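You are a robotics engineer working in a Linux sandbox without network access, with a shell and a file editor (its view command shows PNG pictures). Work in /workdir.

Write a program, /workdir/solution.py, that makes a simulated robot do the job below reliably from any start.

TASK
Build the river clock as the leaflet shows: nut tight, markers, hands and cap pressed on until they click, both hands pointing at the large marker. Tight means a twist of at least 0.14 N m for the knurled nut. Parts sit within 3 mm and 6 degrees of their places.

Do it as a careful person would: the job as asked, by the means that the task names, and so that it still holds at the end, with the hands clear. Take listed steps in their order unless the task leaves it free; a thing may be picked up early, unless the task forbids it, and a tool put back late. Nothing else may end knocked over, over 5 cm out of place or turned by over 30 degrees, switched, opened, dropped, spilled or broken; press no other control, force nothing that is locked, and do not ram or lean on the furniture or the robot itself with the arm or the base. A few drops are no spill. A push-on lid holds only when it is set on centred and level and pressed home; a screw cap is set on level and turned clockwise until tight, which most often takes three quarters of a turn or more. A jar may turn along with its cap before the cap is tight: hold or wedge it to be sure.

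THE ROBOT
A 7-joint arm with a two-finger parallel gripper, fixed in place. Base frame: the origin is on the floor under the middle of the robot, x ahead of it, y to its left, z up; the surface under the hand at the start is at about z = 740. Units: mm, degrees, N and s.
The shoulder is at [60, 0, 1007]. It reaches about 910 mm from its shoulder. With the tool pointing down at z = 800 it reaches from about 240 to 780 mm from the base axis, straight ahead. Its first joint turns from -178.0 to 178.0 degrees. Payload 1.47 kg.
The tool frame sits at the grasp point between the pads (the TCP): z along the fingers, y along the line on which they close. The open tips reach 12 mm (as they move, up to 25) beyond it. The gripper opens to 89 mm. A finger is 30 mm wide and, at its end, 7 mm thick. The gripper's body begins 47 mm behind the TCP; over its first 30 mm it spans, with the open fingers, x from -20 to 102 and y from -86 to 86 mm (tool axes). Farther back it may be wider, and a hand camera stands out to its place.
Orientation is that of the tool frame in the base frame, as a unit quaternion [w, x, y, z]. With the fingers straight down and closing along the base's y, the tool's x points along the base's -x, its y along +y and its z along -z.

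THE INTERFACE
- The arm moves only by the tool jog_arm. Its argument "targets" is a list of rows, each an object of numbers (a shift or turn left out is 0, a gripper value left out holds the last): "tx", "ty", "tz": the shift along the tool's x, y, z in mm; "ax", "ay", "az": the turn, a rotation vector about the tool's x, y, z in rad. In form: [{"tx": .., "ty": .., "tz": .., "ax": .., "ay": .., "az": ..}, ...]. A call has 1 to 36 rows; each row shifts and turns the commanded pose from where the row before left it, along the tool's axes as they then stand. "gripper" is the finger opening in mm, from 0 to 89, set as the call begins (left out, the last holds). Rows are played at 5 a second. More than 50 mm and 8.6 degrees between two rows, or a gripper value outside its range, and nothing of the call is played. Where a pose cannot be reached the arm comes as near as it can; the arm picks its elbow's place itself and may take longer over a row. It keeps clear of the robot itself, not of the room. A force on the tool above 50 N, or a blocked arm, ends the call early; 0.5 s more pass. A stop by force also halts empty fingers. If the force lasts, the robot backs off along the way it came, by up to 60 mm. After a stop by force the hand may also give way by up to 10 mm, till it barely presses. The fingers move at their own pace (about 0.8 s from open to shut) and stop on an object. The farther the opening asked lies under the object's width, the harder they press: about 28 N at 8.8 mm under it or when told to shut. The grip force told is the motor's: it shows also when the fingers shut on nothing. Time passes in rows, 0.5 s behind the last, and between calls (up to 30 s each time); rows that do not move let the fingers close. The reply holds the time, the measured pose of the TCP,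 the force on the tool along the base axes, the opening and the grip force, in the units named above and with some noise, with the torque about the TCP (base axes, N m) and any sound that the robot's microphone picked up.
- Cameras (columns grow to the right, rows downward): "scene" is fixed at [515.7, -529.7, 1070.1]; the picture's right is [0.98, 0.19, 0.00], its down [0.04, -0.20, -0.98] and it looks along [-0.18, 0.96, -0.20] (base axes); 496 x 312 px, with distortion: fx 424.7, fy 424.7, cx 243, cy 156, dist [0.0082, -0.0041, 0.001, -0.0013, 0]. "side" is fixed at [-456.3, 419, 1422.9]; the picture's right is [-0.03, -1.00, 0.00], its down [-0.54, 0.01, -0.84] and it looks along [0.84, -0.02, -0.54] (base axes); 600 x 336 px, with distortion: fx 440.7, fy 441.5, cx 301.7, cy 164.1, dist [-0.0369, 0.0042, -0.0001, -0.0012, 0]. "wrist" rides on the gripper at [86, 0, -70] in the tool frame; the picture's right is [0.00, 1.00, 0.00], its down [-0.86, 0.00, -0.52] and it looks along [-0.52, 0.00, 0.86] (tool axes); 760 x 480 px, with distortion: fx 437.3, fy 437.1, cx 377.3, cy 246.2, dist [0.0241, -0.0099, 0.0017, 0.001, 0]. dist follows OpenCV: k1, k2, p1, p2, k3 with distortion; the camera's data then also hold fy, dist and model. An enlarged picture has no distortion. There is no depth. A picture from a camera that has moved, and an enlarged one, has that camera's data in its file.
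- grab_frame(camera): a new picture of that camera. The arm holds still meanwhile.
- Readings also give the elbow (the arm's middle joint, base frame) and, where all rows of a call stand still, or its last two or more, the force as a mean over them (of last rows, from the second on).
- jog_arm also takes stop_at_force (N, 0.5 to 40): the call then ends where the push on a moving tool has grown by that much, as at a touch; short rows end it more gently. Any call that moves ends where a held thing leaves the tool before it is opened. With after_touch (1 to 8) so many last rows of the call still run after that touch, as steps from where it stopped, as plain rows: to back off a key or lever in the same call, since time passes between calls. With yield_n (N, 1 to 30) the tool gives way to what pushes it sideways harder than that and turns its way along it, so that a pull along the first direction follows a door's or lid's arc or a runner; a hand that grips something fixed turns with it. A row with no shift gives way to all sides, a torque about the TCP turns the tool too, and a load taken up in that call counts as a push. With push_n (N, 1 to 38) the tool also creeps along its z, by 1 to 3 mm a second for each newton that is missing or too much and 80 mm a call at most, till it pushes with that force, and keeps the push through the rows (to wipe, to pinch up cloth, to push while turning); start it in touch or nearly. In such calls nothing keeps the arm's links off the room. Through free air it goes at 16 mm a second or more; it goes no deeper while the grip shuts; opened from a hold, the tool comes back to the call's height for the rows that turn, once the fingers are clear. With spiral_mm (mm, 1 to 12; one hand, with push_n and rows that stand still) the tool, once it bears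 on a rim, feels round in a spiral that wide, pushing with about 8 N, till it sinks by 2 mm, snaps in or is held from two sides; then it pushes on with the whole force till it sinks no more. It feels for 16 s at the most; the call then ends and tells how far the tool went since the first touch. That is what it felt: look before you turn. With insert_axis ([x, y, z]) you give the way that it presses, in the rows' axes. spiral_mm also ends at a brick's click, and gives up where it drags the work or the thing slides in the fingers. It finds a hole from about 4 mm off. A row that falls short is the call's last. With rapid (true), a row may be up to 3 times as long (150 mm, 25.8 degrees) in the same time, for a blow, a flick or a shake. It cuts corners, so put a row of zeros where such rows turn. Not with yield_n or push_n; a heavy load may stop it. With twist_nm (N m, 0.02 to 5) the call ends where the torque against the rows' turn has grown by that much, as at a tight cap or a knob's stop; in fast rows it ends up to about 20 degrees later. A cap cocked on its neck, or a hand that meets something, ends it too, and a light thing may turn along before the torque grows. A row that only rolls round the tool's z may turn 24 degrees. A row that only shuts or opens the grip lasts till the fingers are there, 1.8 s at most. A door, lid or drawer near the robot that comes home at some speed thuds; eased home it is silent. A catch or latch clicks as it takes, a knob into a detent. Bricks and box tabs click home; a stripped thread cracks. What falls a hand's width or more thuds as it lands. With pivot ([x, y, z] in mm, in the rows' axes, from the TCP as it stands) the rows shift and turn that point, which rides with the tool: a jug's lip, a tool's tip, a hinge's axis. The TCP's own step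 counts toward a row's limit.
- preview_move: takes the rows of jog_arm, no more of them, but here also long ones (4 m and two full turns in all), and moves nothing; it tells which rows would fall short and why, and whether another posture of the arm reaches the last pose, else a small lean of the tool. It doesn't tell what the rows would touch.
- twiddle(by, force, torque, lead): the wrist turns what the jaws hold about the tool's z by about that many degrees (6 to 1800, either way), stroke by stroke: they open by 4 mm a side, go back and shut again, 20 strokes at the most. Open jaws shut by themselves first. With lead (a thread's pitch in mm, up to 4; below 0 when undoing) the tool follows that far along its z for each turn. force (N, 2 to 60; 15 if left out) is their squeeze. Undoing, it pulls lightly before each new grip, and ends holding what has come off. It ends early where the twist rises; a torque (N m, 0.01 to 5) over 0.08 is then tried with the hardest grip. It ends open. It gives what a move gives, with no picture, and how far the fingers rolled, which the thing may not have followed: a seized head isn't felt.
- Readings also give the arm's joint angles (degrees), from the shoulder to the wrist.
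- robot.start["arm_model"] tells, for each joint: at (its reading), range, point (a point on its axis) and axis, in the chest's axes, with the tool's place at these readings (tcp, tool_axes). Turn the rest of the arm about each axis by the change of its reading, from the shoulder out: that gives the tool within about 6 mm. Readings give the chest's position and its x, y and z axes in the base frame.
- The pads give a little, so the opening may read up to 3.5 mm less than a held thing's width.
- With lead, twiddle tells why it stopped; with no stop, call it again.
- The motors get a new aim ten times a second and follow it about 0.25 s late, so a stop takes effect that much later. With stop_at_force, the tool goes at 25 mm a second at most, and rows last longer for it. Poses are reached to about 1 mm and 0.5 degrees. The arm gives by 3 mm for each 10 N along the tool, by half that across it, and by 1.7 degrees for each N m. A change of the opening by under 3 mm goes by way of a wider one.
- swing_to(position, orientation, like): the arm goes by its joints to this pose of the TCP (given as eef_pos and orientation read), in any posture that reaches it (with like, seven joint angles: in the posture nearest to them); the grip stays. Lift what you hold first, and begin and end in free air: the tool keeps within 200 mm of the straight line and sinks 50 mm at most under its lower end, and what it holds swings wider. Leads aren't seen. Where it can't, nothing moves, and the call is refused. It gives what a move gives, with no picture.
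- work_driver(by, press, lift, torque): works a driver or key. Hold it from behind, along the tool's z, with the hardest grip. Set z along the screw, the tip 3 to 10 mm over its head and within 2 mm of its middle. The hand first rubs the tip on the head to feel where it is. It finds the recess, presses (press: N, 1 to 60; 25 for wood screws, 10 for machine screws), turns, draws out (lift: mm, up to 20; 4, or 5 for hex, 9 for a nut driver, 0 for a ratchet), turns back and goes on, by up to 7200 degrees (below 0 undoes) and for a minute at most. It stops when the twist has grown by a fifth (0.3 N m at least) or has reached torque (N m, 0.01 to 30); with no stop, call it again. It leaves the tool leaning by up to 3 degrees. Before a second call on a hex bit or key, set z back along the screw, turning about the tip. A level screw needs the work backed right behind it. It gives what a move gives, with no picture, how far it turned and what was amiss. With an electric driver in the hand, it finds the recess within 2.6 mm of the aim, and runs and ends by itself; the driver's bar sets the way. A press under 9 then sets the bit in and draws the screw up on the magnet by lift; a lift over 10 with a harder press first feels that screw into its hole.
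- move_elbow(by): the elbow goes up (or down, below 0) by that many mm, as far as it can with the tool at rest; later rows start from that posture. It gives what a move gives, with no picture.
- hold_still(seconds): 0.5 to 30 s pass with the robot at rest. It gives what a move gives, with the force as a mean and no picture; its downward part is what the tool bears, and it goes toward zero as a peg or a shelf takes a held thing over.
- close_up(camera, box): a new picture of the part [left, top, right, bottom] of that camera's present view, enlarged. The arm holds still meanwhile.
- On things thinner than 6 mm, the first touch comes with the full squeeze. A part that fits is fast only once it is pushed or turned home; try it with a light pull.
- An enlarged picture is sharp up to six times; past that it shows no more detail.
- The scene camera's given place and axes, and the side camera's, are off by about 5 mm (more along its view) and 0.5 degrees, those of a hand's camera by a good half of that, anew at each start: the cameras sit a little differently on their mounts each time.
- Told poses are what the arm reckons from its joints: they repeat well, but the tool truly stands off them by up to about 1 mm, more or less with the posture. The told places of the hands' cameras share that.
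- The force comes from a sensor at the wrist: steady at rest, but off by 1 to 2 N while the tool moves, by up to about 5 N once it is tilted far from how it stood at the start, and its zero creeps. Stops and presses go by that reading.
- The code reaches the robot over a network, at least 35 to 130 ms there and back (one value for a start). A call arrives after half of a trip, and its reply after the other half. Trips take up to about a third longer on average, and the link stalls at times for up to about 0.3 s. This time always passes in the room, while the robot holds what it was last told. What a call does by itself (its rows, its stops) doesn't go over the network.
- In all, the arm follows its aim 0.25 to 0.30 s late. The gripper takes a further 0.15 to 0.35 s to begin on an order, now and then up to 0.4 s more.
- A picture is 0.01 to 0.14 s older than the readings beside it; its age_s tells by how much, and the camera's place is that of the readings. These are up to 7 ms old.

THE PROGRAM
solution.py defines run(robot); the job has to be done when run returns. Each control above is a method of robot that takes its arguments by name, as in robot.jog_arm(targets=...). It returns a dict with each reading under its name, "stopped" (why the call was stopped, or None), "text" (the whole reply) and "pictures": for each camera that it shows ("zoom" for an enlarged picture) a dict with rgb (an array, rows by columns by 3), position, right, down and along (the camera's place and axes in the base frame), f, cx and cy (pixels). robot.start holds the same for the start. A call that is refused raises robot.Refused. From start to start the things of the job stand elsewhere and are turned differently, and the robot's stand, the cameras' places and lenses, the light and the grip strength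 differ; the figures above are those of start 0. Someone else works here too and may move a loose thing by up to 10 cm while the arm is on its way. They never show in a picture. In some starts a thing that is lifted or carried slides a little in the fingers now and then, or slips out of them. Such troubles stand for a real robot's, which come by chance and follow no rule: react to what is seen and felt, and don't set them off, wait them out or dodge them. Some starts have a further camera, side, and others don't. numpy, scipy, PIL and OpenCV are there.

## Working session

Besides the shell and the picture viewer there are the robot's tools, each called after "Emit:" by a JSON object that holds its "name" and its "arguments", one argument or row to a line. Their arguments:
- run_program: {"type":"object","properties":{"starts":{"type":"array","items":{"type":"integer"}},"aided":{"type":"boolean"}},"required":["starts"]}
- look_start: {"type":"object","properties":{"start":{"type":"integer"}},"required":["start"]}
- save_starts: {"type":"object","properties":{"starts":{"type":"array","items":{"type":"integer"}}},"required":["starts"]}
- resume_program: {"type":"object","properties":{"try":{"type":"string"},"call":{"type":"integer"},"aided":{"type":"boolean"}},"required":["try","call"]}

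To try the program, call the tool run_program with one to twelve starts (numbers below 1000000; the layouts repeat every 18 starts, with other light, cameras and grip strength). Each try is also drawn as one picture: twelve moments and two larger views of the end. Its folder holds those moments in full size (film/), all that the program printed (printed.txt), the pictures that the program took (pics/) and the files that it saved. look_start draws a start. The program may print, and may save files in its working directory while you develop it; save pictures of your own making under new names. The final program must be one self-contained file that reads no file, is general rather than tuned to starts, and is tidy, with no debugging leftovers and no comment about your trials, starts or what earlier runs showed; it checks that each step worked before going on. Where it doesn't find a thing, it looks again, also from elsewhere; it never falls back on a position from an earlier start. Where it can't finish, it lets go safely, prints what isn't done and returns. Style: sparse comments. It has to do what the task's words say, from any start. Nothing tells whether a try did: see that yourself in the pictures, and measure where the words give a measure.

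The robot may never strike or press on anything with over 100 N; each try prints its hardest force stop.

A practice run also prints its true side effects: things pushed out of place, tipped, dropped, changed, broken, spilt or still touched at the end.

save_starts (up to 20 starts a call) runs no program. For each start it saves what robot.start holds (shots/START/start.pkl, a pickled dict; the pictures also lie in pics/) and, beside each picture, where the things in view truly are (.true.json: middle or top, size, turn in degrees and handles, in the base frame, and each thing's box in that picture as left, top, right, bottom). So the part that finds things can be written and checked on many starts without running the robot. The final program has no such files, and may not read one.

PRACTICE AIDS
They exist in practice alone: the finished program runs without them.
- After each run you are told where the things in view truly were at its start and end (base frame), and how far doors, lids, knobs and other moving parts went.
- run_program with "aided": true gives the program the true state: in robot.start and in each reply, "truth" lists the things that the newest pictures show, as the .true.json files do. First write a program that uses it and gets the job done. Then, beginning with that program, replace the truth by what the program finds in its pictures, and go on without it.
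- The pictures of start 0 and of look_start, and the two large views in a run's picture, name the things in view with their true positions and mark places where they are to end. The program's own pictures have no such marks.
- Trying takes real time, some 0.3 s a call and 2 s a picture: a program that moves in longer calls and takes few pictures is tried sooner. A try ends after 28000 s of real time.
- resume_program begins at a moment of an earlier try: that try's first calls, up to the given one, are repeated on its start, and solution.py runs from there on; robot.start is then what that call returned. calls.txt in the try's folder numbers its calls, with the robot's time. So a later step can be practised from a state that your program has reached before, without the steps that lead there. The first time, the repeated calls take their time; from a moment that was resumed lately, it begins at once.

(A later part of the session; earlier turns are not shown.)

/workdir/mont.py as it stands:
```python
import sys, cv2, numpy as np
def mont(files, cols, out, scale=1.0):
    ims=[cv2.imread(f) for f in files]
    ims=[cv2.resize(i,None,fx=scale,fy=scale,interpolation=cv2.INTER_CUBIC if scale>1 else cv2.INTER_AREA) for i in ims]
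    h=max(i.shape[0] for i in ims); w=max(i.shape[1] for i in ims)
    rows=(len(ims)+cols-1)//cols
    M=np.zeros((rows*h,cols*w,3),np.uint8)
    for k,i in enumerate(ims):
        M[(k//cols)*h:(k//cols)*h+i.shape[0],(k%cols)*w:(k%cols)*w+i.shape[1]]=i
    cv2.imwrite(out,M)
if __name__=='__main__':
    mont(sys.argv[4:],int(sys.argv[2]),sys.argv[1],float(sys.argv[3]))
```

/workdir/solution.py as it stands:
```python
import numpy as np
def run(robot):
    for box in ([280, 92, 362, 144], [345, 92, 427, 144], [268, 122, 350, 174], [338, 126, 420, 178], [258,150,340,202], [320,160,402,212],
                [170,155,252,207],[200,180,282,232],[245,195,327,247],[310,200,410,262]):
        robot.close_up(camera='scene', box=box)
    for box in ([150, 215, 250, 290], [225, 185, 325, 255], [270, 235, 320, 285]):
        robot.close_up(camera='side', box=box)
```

View /workdir/m1.png

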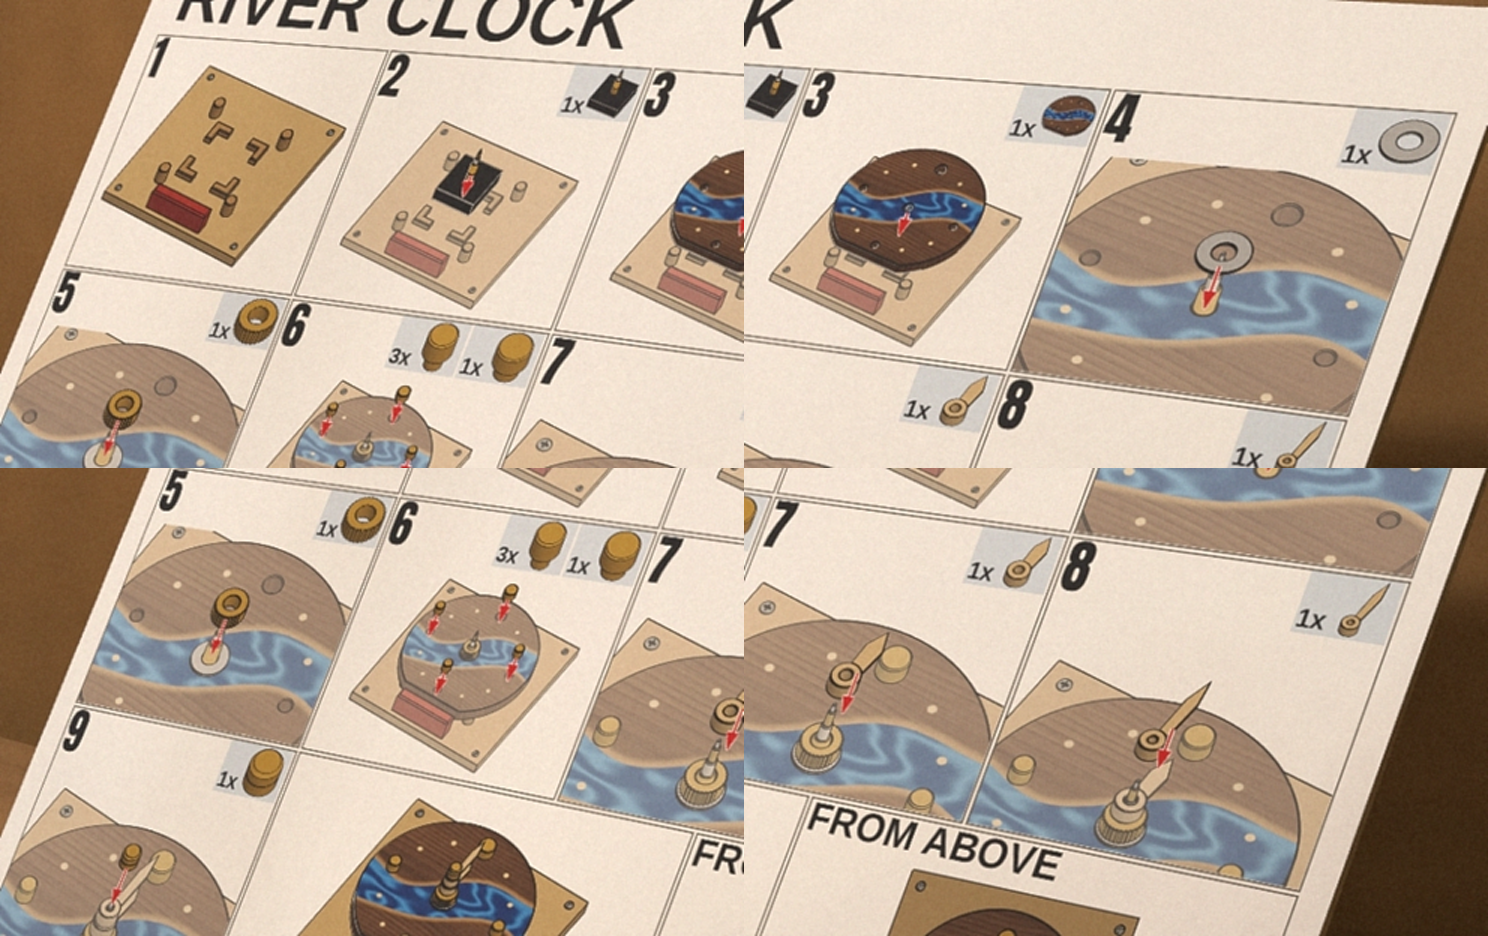

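View /workdir/m2.png

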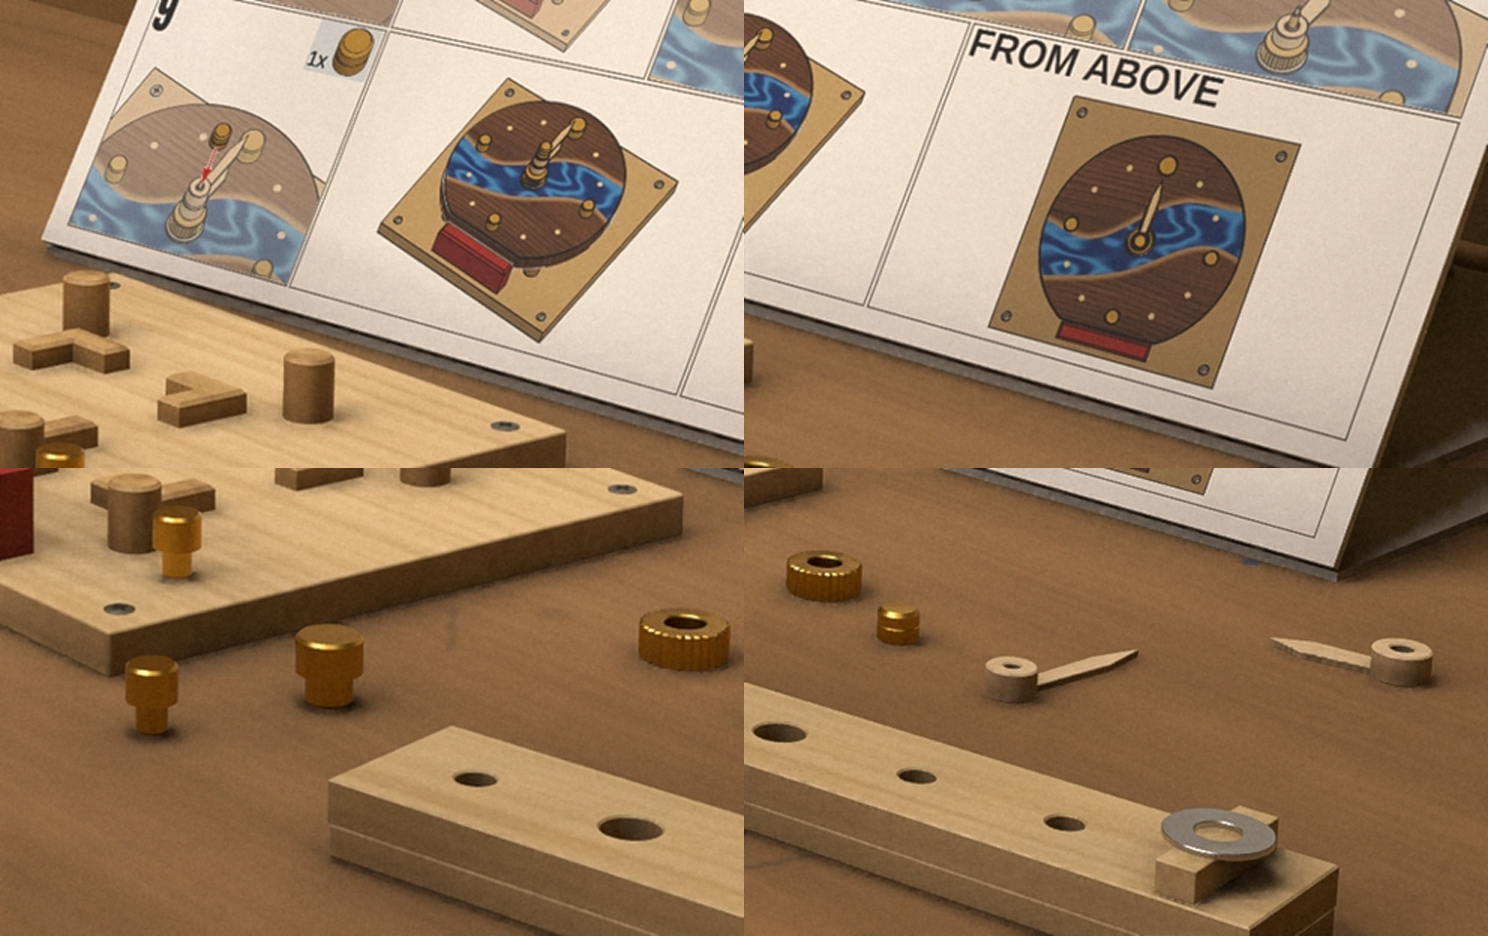

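View /workdir/m3.png

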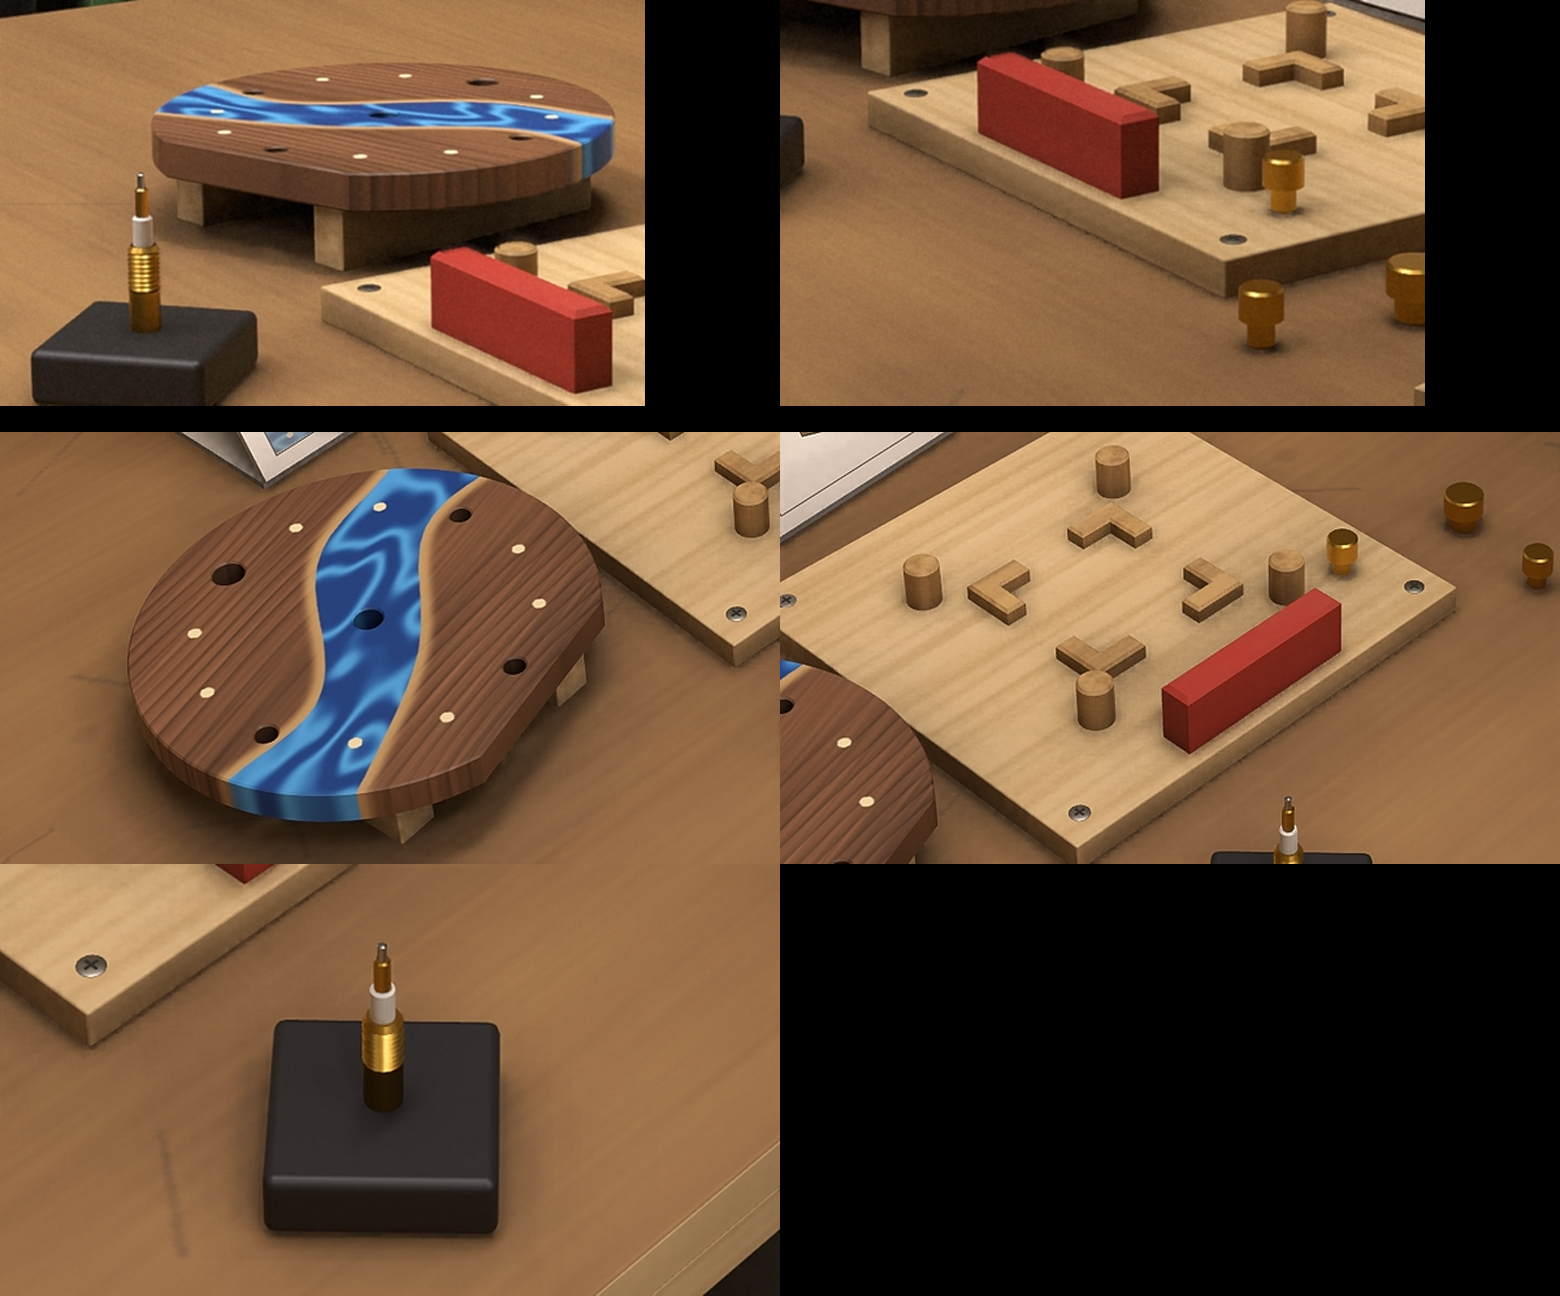

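```bash
cd /workdir; python3 - <<'EOF'
import pickle,cv2,numpy as np
for cam,cols in (('side',3),('wrist',3),('scene',3)):
    ims=[]
    for s in range(18):
        st=pickle.load(open(f'/workdir/shots/{s}/start.pkl','rb'))
        p=st['pictures'][cam]
        print(cam,s,p['rgb'].shape,p['position'],p['along'],p['f'])
        im=cv2.resize(p['rgb'][...,::-1],(600,360),interpolation=cv2.INTER_AREA).copy()
        cv2.putText(im,str(s),(5,25),0,1,(0,255,255),2)
        ims.append(im)
    for k in range(2):
        M=np.vstack([np.hstack(ims[k*9+r*3:k*9+r*3+3]) for r in range(3)])
        cv2.imwrite(f'all_{cam}{k}.png',M)
EOF
```

```text
side 0 (336, 600, 3) [-456.3  419.  1422.9] [ 0.8412 -0.0216 -0.5403] 440.7
side 1 (336, 600, 3) [ 575.5 -562.  1404.7] [-0.1425  0.8    -0.5828] 399.1
side 2 (336, 600, 3) [-110.7  454.5 1549.1] [ 0.676  -0.1669 -0.7177] 413.5
side 3 (336, 600, 3) [-293.   570.  1464.8] [ 0.7765 -0.2738 -0.5675] 420.6
side 4 (336, 600, 3) [ -37.   564.1 1609.5] [ 0.5469 -0.3494 -0.7608] 408.2
side 5 (336, 600, 3) [-425.2  648.3 1397.5] [ 0.7615 -0.3431 -0.5499] 425.8
side 6 (336, 600, 3) [-421.1  563.9 1430.5] [ 0.7605 -0.3107 -0.5702] 431.3
side 7 (336, 600, 3) [-635.5  656.  2064.4] [ 0.6509 -0.2755 -0.7074] 440.7
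side 8 (336, 600, 3) [-761.1  580.7 1559.6] [ 0.8416 -0.1408 -0.5214] 440.7
side 9 (336, 600, 3) [-405.6  367.8 1345. ] [ 0.8669 -0.1086 -0.4866] 424.9
side 10 (336, 600, 3) [ 841.6 -899.2 2056.8] [-0.2103  0.6753 -0.7069] 440.7
side 11 (336, 600, 3) [-388.7  363.6 1365.3] [ 0.8503 -0.0763 -0.5207] 440.7
side 12 (336, 600, 3) [-287.8  435.7 1391.2] [ 0.7844 -0.2377 -0.5729] 400.7
side 13 (336, 600, 3) [-409.8  429.4 1421.2] [ 0.8158 -0.1068 -0.5684] 440.7
side 14 (336, 600, 3) [-335.   461.7 1609.9] [ 0.6757 -0.1125 -0.7286] 426.5
side 15 (336, 600, 3) [-259.9  488.1 1414.2] [ 0.7636 -0.2829 -0.5804] 382.1
side 16 (336, 600, 3) [1234.2  -42.1 1815.7] [-0.6201  0.251  -0.7433] 440.7
side 17 (336, 600, 3) [-358.   546.5 1484.7] [ 0.7097 -0.28   -0.6465] 437.4
wrist 0 (480, 760, 3) [ 339.2  180.3 1129.2] [ 0.5181  0.002  -0.8554] 437.3
wrist 1 (480, 760, 3) [ 228.7  408.  1109. ] [ 0.5191  0.0022 -0.8547] 437.3
wrist 2 (480, 760, 3) [ 373.6  -53.  1083.2] [ 0.5173  0.0016 -0.8558] 437.3
wrist 3 (480, 760, 3) [ 283.9  127.5 1120.9] [ 0.5172  0.0025 -0.8559] 437.3
wrist 4 (480, 760, 3) [ 325.1 -212.  1125.6] [ 5.178e-01 -6.000e-04 -8.555e-01] 437.3
wrist 5 (480, 760, 3) [  92.6  366.  1136.5] [ 0.5158  0.0027 -0.8568] 437.3
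wrist 6 (480, 760, 3) [ 359.   124.8 1105.7] [ 5.189e-01 -5.000e-04 -8.548e-01] 437.3
wrist 7 (480, 760, 3) [ 410.8  -12.8 1156.1] [ 5.167e-01  4.000e-04 -8.562e-01] 437.3
wrist 8 (480, 760, 3) [  26.7  340.2 1132.5] [ 0.5173 -0.003  -0.8558] 437.3
wrist 9 (480, 760, 3) [ 388.6  238.6 1083.4] [ 0.5176  0.0022 -0.8556] 437.3
wrist 10 (480, 760, 3) [ 273.8  370.1 1072.9] [ 5.142e-01 -7.000e-04 -8.577e-01] 437.3
wrist 11 (480, 760, 3) [ 294.5   89.8 1167.7] [ 5.157e-01 -1.000e-04 -8.568e-01] 437.3
wrist 12 (480, 760, 3) [ 233.6  399.5 1087.1] [ 5.166e-01  3.000e-04 -8.562e-01] 437.3
wrist 13 (480, 760, 3) [ 167.9  301.6 1131.7] [ 0.5153  0.0021 -0.857 ] 437.3
wrist 14 (480, 760, 3) [ 354.8  283.1 1159.3] [ 0.5179  0.001  -0.8554] 437.3
wrist 15 (480, 760, 3) [ 338.1    8.5 1096.2] [ 5.167e-01 -6.000e-04 -8.562e-01] 437.3
wrist 16 (480, 760, 3) [ 126.6  462.8 1081. ] [ 5.161e-01 -2.000e-04 -8.566e-01] 437.3
wrist 17 (480, 760, 3) [ 166.5  278.2 1087.4] [ 5.185e-01  3.000e-04 -8.551e-01] 437.3
scene 0 (312, 496, 3) [ 515.7 -529.7 1070.1] [-0.1845  0.9618 -0.2024] 424.7
scene 1 (312, 496, 3) [ 226.9   83.7 1855.1] [ 0.2427  0.0937 -0.9656] 404.3
scene 2 (312, 496, 3) [ 606.  -595.9 1259. ] [ 0.0026  0.9028 -0.4301] 424.7
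scene 3 (312, 496, 3) [ 402.8 -544.5 1464.8] [ 0.1604  0.8041 -0.5725] 424.7
scene 4 (312, 496, 3) [ 890.9 -432.2 1372.1] [-0.4832  0.6651 -0.5694] 389.2
scene 5 (312, 496, 3) [ 507.9 -436.3 1397.3] [-0.1665  0.7863 -0.5951] 380.1
scene 6 (312, 496, 3) [ 514.8 -444.3 1474.2] [-0.1869  0.7016 -0.6876] 424.7
scene 7 (312, 496, 3) [ 716.9 -445.4 1383.9] [-0.2953  0.7439 -0.5995] 389.0
scene 8 (312, 496, 3) [ 398.2 -360.3 1486.2] [ 0.0106  0.7125 -0.7016] 383.9
scene 9 (312, 496, 3) [ 482.  -574.2 1344.9] [-0.0184  0.8563 -0.5162] 411.5
scene 10 (312, 496, 3) [ 653.  -375.5 1554.1] [-0.1964  0.6461 -0.7376] 424.7
scene 11 (312, 496, 3) [ 831.3 -363.7 1365. ] [-0.4891  0.644  -0.5883] 355.8
scene 12 (312, 496, 3) [ 756.9 -526.3 1286.4] [-0.3109  0.8179 -0.4842] 379.1
scene 13 (312, 496, 3) [ 544.7 -530.2 1421.3] [-0.0035  0.8416 -0.5401] 424.7
scene 14 (312, 496, 3) [ 360.7 -413.3 1404.7] [ 0.0098  0.8011 -0.5984] 400.3
scene 15 (312, 496, 3) [ 660.3 -624.6 1159.8] [-0.2354  0.9142 -0.3298] 424.7
scene 16 (312, 496, 3) [ 652.6 -361.1 1447.3] [-0.2183  0.741  -0.635 ] 375.4
scene 17 (312, 496, 3) [ 512.7 -322.5 1561.4] [-0.2254  0.6133 -0.757 ] 401.7
```

View /workdir/all_side0.png

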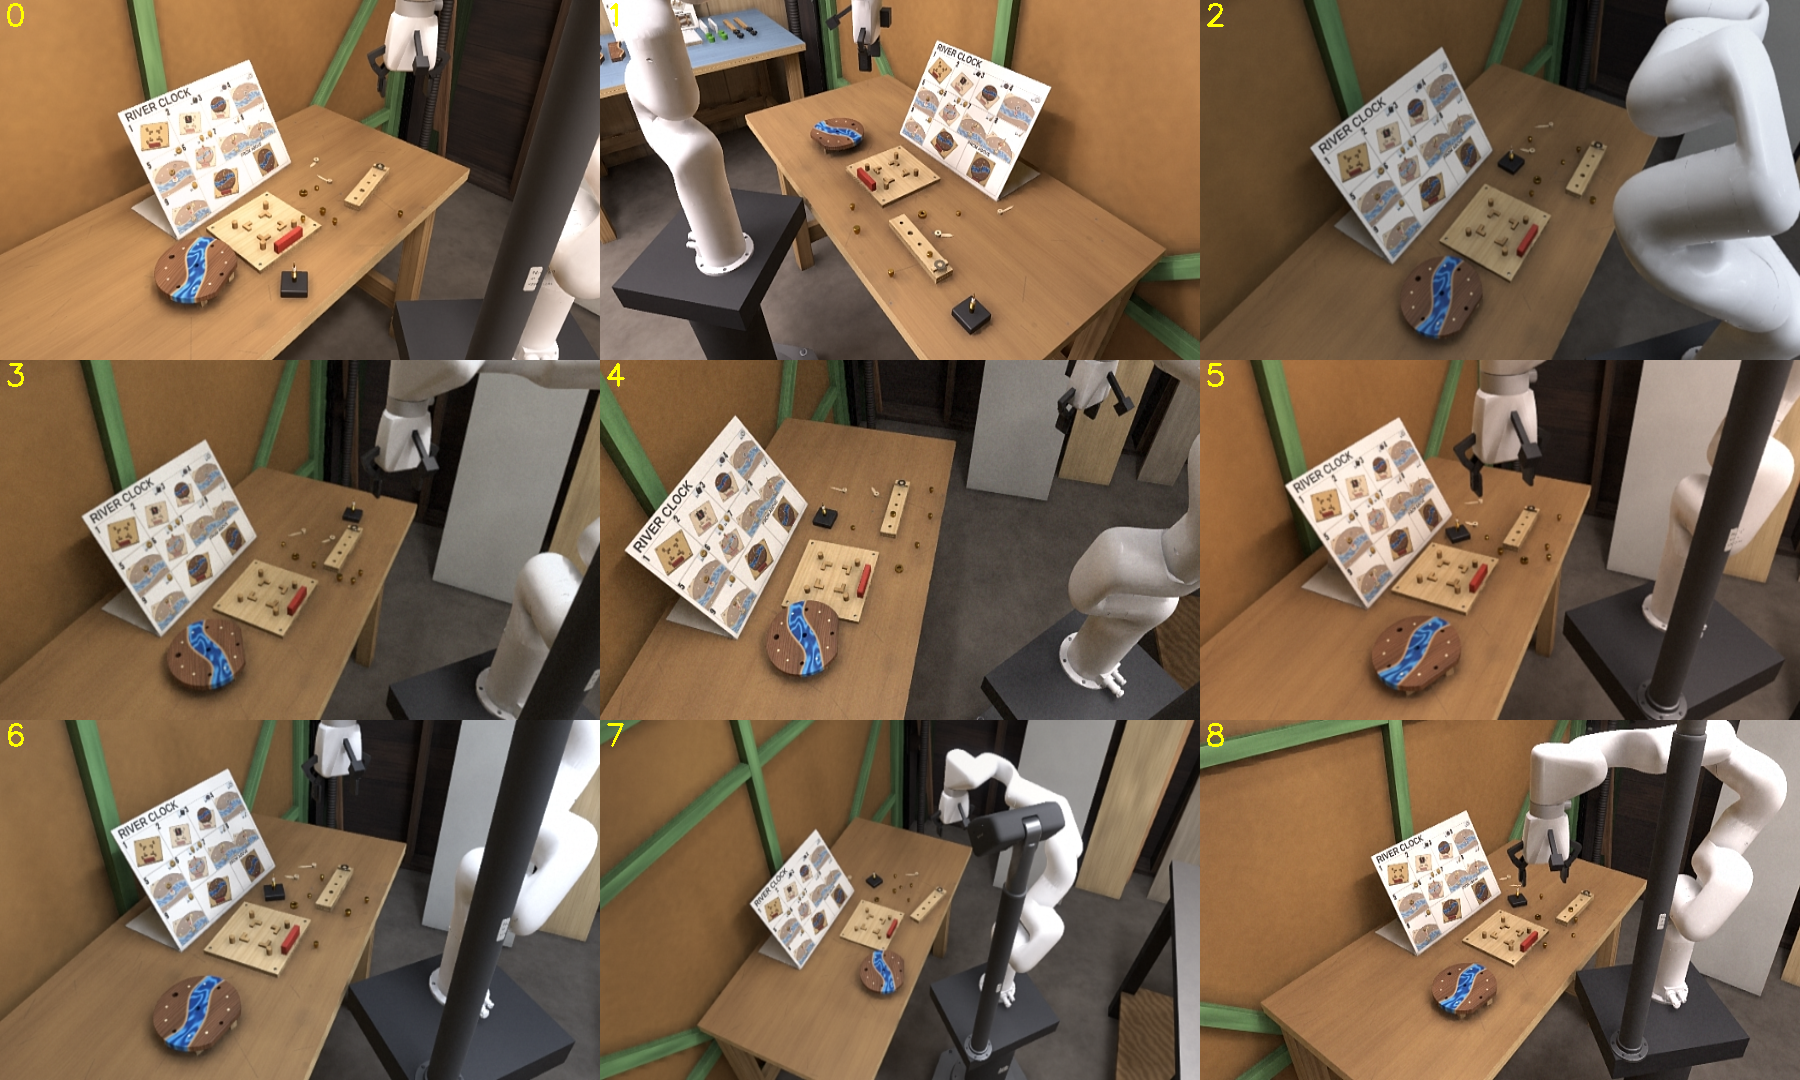

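View /workdir/all_wrist1.png

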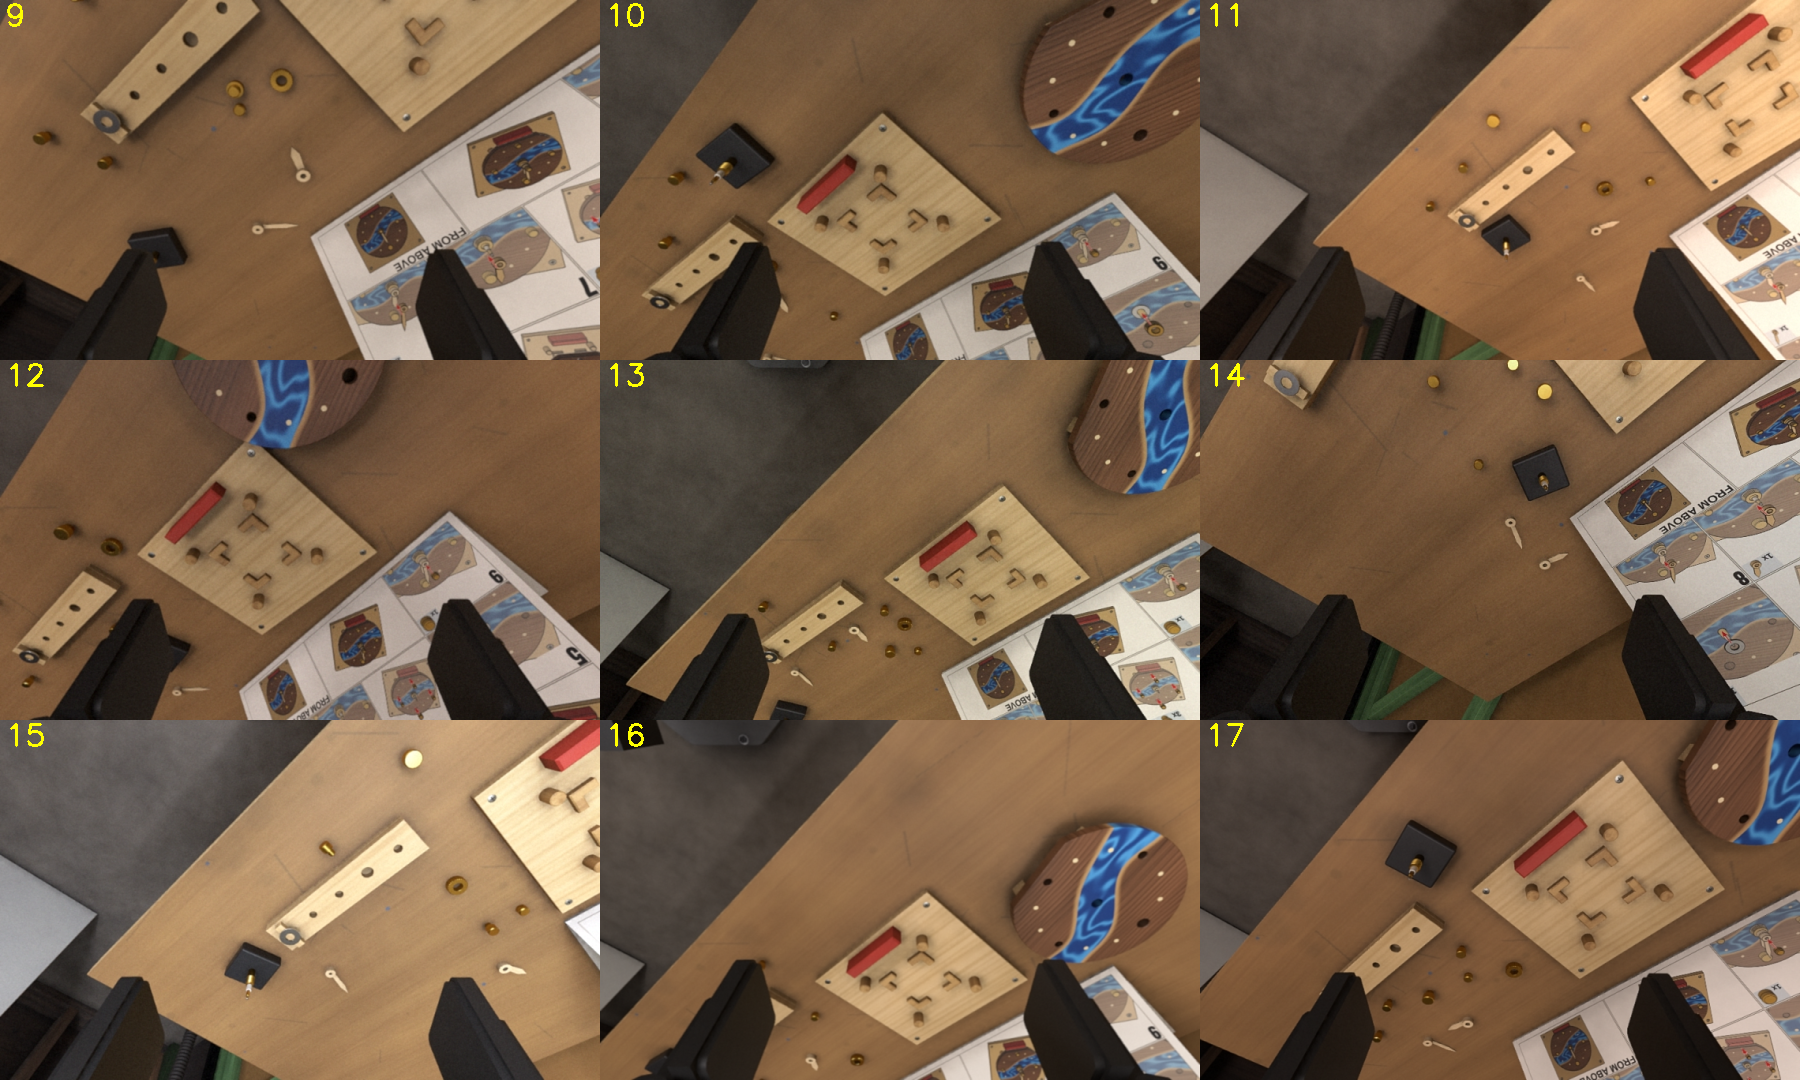

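```bash
mkdir -p /workdir/dev; cd /workdir; cat > dev/lib0.py <<'EOF'
import math, pickle
import numpy as np, cv2
from scipy.spatial.transform import Rotation as Rot

def Rz(d): return Rot.from_euler('z', d, degrees=True).as_matrix()
def Ry(d): return Rot.from_euler('y', d, degrees=True).as_matrix()
def Rx(d): return Rot.from_euler('x', d, degrees=True).as_matrix()
DOWN = np.diag([-1., 1., -1.])
def tool(yaw, pitch=0., roll=0.):
    return Rz(yaw) @ DOWN @ Ry(pitch) @ Rx(roll)
def q2R(q): return Rot.from_quat([q[1], q[2], q[3], q[0]]).as_matrix()
def R2q(R):
    q = Rot.from_matrix(R).as_quat(); return [float(q[3]), float(q[0]), float(q[1]), float(q[2])]
class Arm:
    def __init__(s, robot):
        s.r = robot; s.take(robot.start); s.cp, s.cR = s.p.copy(), s.R.copy(); s.log=[]
    def take(s, r):
        s.last = r
        if 'eef_pos' in r:
            s.p = np.array(r['eef_pos'], float); s.R = q2R(r['orientation'])
        return r
    def rows(s, path, step=40., turn=8.):
        rows = []; p, R = s.cp, s.cR
        for p1, R1 in path:
            p1 = np.array(p1, float)
            rv = Rot.from_matrix(R.T @ R1).as_rotvec()
            n = max(1, math.ceil(max(np.linalg.norm(p1 - p) / step, np.degrees(np.linalg.norm(rv)) / turn)))
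            d = (p1 - p) / n
            for k in range(n):
                t = R.T @ d
                rows.append(dict(tx=float(t[0]), ty=float(t[1]), tz=float(t[2]), ax=float(rv[0] / n), ay=float(rv[1] / n), az=float(rv[2] / n)))
                R = R @ Rot.from_rotvec(rv / n).as_matrix()
            p = p1
        return rows
    def go(s, p, R=None, step=40., turn=8., still=0, quiet=False, **kw):
        R = s.cR if R is None else R
        rows = s.rows([(p, R)], step, turn) + [dict(tx=0)] * still
        for k in range(0, len(rows), 36):
            r = s.take(s.r.jog_arm(targets=rows[k:k + 36], **kw))
            if r['stopped']: break
        s.cp, s.cR = np.array(p, float), R
        e = np.degrees(Rot.from_matrix(s.R @ R.T).as_rotvec())
        if not quiet: print('go', np.round(p, 1), 'err', np.round(s.p - p, 1), np.round(e, 2), 'F', r['wrist_force'], 'T', r['torque'], 'w', r['grip_width'], r['grip_force'], 'j', r['joint angles'], r['stopped'], [l for l in r['text'].split('\n') if l.split(':')[0] not in ('time','eef_pos','orientation','wrist_force','torque','grip_width','grip_force','joint angles','elbow','chest position','chest axes')])
        if r['stopped']: s.cp, s.cR = s.p.copy(), s.R.copy()
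        return r
    def grip(s, w, n=1):
        return s.go(s.cp, gripper=float(w), still=n-1)
    def pic(s, cam='wrist'):
        r = s.take(s.r.grab_frame(camera=cam)); p = r['pictures'][cam]
        if cam=='wrist': s.wpic = p
        return p
    def zoom(s, box, cam='wrist'):
        r = s.take(s.r.close_up(camera=cam, box=[int(b) for b in box])); return r['pictures']['zoom']
    def zoom_at(s, P, half, cam='wrist'):
        if cam == 'wrist':
            c = s.r.start['pictures']['wrist']
            pos = s.p + s.R @ [86, 0, -70]; A = s.R @ np.array([[0, 1, 0], [-.856, 0, -.517], [-.517, 0, .856]]).T
        else:
            c = s.r.start['pictures'][cam]; pos = c['position']; A = np.array([c['right'], c['down'], c['along']]).T
        q = A.T @ (np.array(P) - pos); u = c['cx'] + c['f'] * q[0] / q[2]; v = c['cy'] + c['f'] * q[1] / q[2]
        H, W = c['rgb'].shape[:2]
        h = c['f'] * half / q[2]; w = h * W / H
        return s.zoom([max(0, u - w), max(0, v - h), min(W, u + w), min(H, v + h)], cam)
def find(r, name):
    return [t for t in r['truth'] if t['name'] == name]
EOF
cat > dev/e1.py <<'EOF'
def run(robot):
    a = Arm(robot)
    r = a.go([380, 100, 950], tool(0))
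    print(r.keys(), r['pictures'].keys())
    a.zoom_at(a.p + [0, 0, 100], 170, 'scene')
    a.go([380, 100, 950], tool(-80))
    a.zoom_at(a.p + [0, 0, 60], 110, 'scene')
    a.grip(30)
    a.zoom_at(a.p + [0, 0, 60], 110, 'scene')
    a.pic()
    a.grip(0)
    a.pic()
    a.grip(89)
    # camera straight down over the jig
    for (x, y), h in (((365, 480), 330), ((233, 632), 260), ((480,330), 300)):
        R = tool(50, -31.1)
        a.go(np.array([x, y, 752 + h]) - R @ [86, 0, -70], R)
        p = a.pic(); print(p['along'], p['position'], a.last.keys())
        a.zoom([190,120,570,360])
EOF
cat dev/lib0.py dev/e1.py > solution.py
```

```text
(no output)
```

Emit:
{"name": "run_program", "arguments": {
  "starts": [0]
}}

```text
start 0: the program ran to its end; ended at 21 s after 19 calls; force stops 0; side effects: none; picture: runs/004_start0/film.png
truly, at the start (base frame, mm): clock movement middle [204.0, 421.0, 774.0], turned 88.0 degrees; clock face middle [233.0, 632.0, 771.0], turned -24.0 degrees; washer middle [609.0, 173.0, 767.0], turned -123.0 degrees; large hour marker middle [436.0, 348.0, 748.0], turned -147.0 degrees; small hour marker middle [392.0, 399.0, 760.0], turned 54.0 degrees; small hour marker middle [397.0, 321.0, 748.0], turned -147.0 degrees; small hour marker middle [421.0, 153.0, 748.0], turned 34.0 degrees; knurled nut middle [520.0, 394.0, 744.0], turned -71.0 degrees; hour hand middle [666.0, 359.0, 744.0], turned 59.0 degrees; minute hand middle [587.0, 334.0, 744.0], turned -46.0 degrees; center cap middle [541.0, 357.0, 745.0], turned -52.0 degrees; drilled block middle [541.0, 217.0, 753.0], turned -33.0 degrees
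truly, at the end (base frame, mm): clock movement middle [204.0, 421.0, 774.0], turned 88.0 degrees; clock face middle [233.0, 632.0, 771.0], turned -24.0 degrees; washer middle [609.0, 173.0, 767.0], turned -123.0 degrees; large hour marker middle [436.0, 348.0, 748.0], turned -147.0 degrees; small hour marker middle [392.0, 399.0, 760.0], turned 54.0 degrees; small hour marker middle [397.0, 321.0, 748.0], turned -147.0 degrees; small hour marker middle [421.0, 153.0, 748.0], turned 34.0 degrees; knurled nut middle [520.0, 394.0, 744.0], turned -71.0 degrees; hour hand middle [666.0, 359.0, 744.0], turned 59.0 degrees; minute hand middle [587.0, 334.0, 744.0], turned -46.0 degrees; center cap middle [541.0, 357.0, 745.0], turned -52.0 degrees; leaflet middle [570.0, 634.0, 873.0], turned -39.0 degrees; drilled block middle [541.0, 217.0, 753.0], turned -33.0 degrees
0 950] err [-0.9  0.5  0.1] [ 0.11 -0.11  0.11] F [-0.3, -0.3, 0.2] T [0.05, -0.03, 0.0] w 88.7 0.1 j [66.7, -36.0, -43.3, 143.2, -26.0, 66.8, -139.9] None ["joints allow a turn about the tool's z of: [360.0, -70.0]"]
dict_keys(['stopped', 'text', 'time', 'eef_pos', 'orientation', 'wrist_force', 'torque', 'grip_width', 'grip_force', 'joint angles', 'elbow', "joints allow a turn about the tool's z of", 'chest position', 'chest axes', 'pictures']) dict_keys([])
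go [380 100 950] err [ 0.   0.1 -0.3] [ 0.    0.   -0.34] F [-0.2, 0.0, 0.0] T [0.01, -0.03, -0.01] w 88.7 0.1 j [49.5, -29.1, -29.0, 143.8, -15.3, 63.0, -69.0] None ["joints allow a turn about the tool's z of: [290.0, -150.0]"]
go [380. 100. 950.] err [ 0.   0.1 -0.3] [ 0.    0.   -0.18] F [-0.3, -0.1, -0.1] T [0.01, -0.04, 0.0] w 29.9 0.0 j [49.5, -29.1, -29.0, 143.8, -15.4, 63.0, -69.1] None ['mean force: [-0.25, -0.16, 0.04]', "joints allow a turn about the tool's z of: [290.0, -150.0]"]
go [380. 100. 950.] err [ 0.   0.  -0.3] [ 0.    0.   -0.18] F [-0.2, -0.2, 0.0] T [0.01, -0.03, -0.01] w 0.0 22.3 j [49.5, -29.1, -29.0, 143.8, -15.4, 63.0, -69.1] None ['mean force: [-0.3, -0.16, -0.04]', "joints allow a turn about the tool's z of: [290.0, -150.0]"]
go [380. 100. 950.] err [ 0.   0.1 -0.3] [ 0.    0.   -0.18] F [0.1, 0.0, 0.1] T [0.0, 0.01, 0.0] w 88.7 0.1 j [49.5, -29.1, -29.0, 143.8, -15.4, 63.0, -69.1] None ['mean force: [-0.04, -0.15, 0.04]', "joints allow a turn about the tool's z of: [290.0, -150.0]"]
go [ 435.6  564.1 1066.5] err [ 0.2 -0.1 -0.2] [-0.25  0.4   0.09] F [-0.6, 0.0, -0.6] T [0.04, -0.12, -0.03] w 88.7 0.1 j [71.3, 17.9, -16.6, 90.5, 2.5, 41.7, -174.6] None ["joints allow a turn about the tool's z of: [360.0, 0.0]"]
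[ 0.5651  0.6776 -0.4706] [ 364.8  479.4 1081.9] dict_keys(['stopped', 'text', 'taken', 'pictures'])
go [303.6 716.1 996.5] err [-0.3 -0.2  0.6] [-0.2   0.3   0.07] F [-0.6, -0.3, -1.4] T [0.11, -0.14, -0.01] w 88.7 0.1 j [84.3, 39.1, -15.9, 69.4, -3.1, 44.3, -154.0] None ["joints allow a turn about the tool's z of: [350.0, -30.0]"]
[ 0.5658  0.6773 -0.4702] [ 232.8  631.3 1012.4] dict_keys(['stopped', 'text', 'taken', 'pictures'])
go [ 550.6  414.1 1036.5] err [-1.4  1.4  1.2] [-0.14  0.17  0.11] F [-0.4, 0.3, -0.9] T [0.04, -0.1, -0.04] w 88.7 0.1 j [-17.3, 22.4, 64.0, 102.7, -24.3, 37.6, -175.3] None ["joints allow a turn about the tool's z of: [360.0, -20.0]"]
[ 0.567   0.678  -0.4678] [ 478.5  330.9 1052.8] dict_keys(['stopped', 'text', 'taken', 'pictures'])
```

```bash
cd /workdir; P=runs/004_start0/pics; ls $P; python3 mont.py m1.png 3 1.0 $(ls $P/*.png | sed -n 4,8p)
```

```text
000_scene.json
000_scene.png
000_side.json
000_side.png
000_wrist.json
000_wrist.png
002_zoom.json
002_zoom.png
004_zoom.json
004_zoom.png
007_zoom.json
007_zoom.png
008_wrist.json
008_wrist.png
010_wrist.json
010_wrist.png
014_wrist.json
014_wrist.png
015_zoom.json
015_zoom.png
017_wrist.json
017_wrist.png
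018_zoom.json
018_zoom.png
021_wrist.json
021_wrist.png
022_zoom.json
022_zoom.png
```

View /workdir/m1.png

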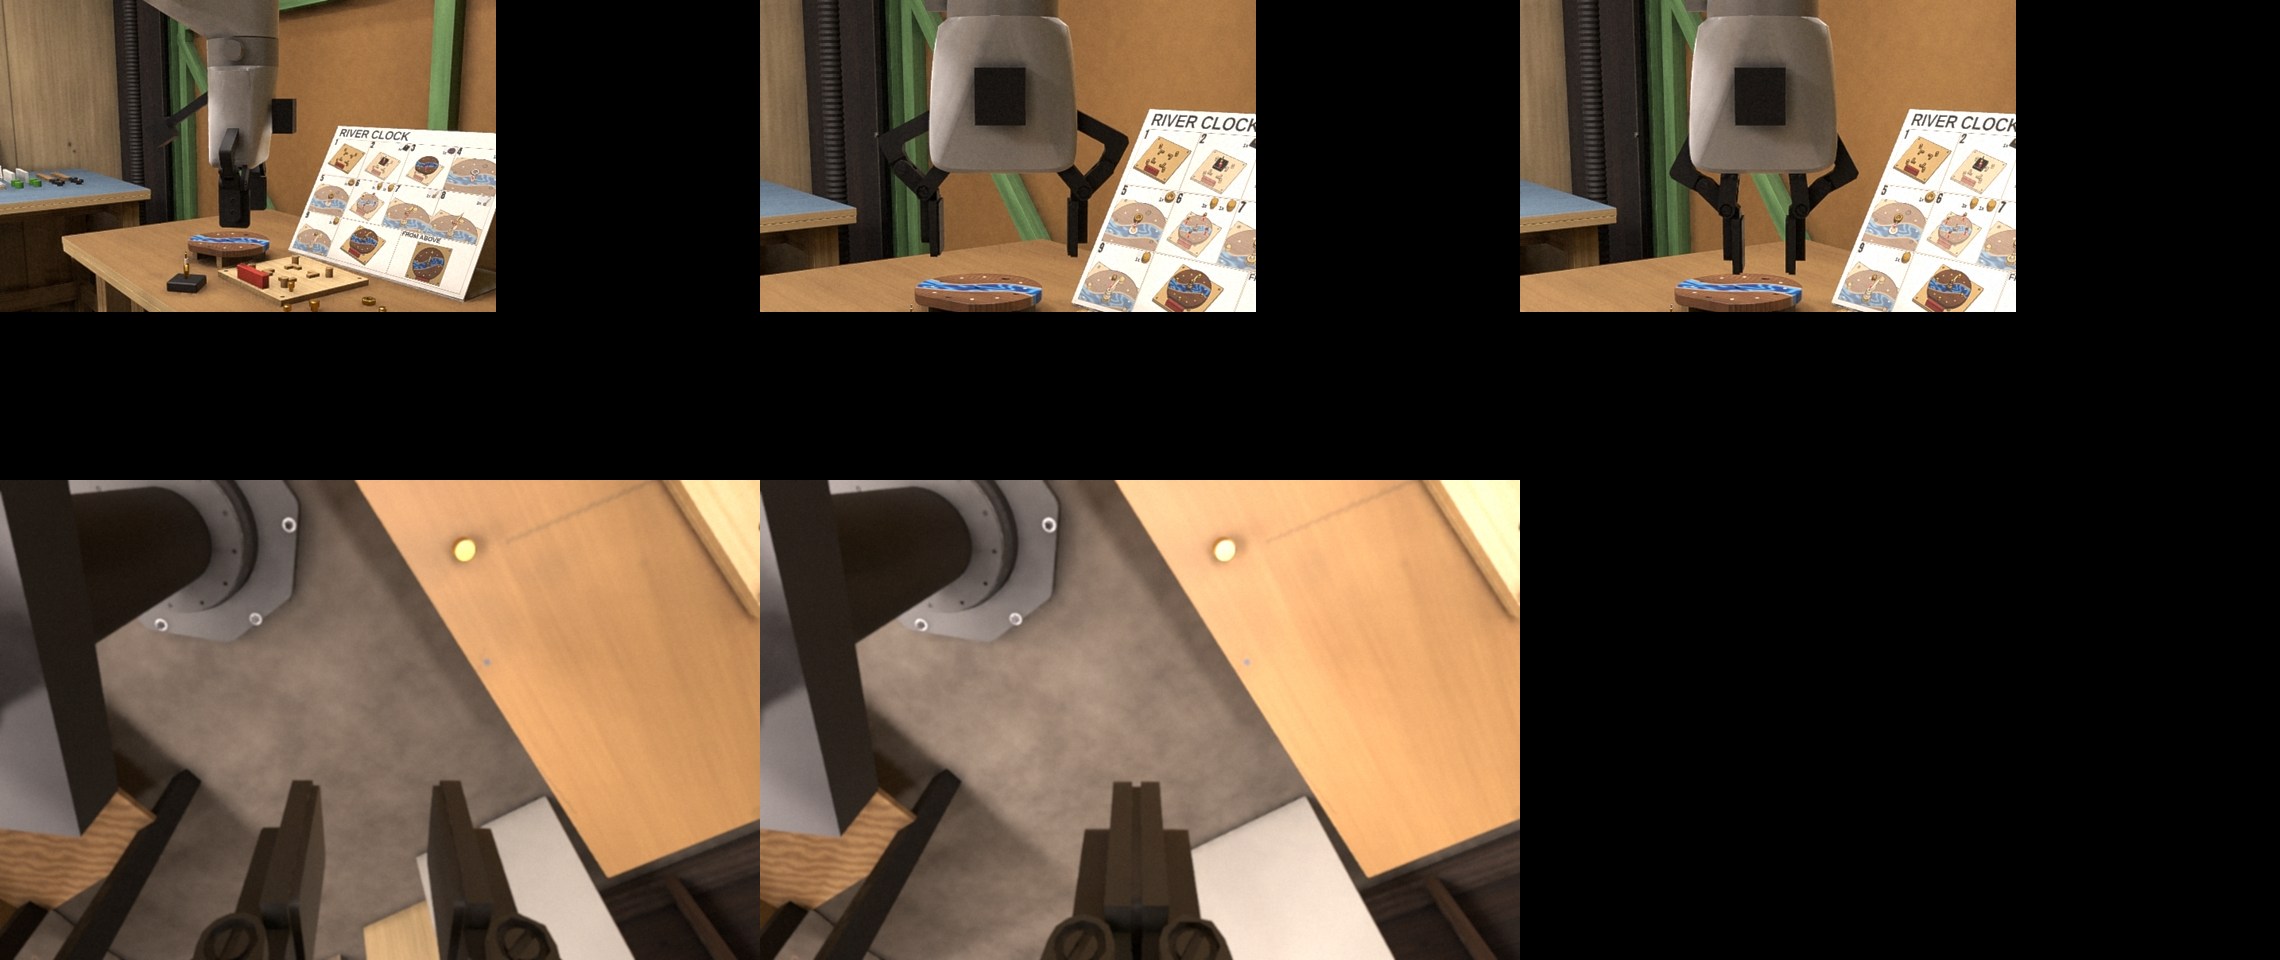

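```bash
cd /workdir; cat > dev/e1.py <<'EOF'
def run(robot):
    a = Arm(robot)
    D = {}
    def keep(n, p): D[n] = dict(p, tcp=a.p.copy(), R=a.R.copy())
    a.go([430, 50, 1000], tool(-81.6))
    a.grip(30)
    keep('g30', a.zoom_at(a.p + [0, 0, 25], 65, 'scene'))
    keep('g30b', a.zoom_at(a.p + [0, 0, 140], 190, 'scene'))
    a.grip(14)
    keep('g14', a.zoom_at(a.p + [0, 0, 25], 65, 'scene'))
    a.go([430, 50, 1000], tool(8.4))
    keep('gs', a.zoom_at(a.p + [0, 0, 45], 85, 'scene'))
    keep('gsb', a.zoom_at(a.p + [0, 0, 140], 190, 'scene'))
    a.grip(89)
    for n, (x, y), h in (('jig', (365, 480), 260), ('face', (233, 632), 240), ('parts', (480,360), 240), ('hands', (620,340), 220), ('block', (541,217), 240), ('mov', (204,421), 240)):
        R = tool(20, 31.1)
        a.go(np.array([x, y, 752 + h]) - R @ [86, 0, -70], R)
        p = a.pic(); keep(n, p)
        keep(n+'z', a.zoom([190,120,570,360]))
    pickle.dump(D, open('e1.pkl', 'wb'))
EOF
cat dev/lib0.py dev/e1.py > solution.py
```

```text
(no output)
```

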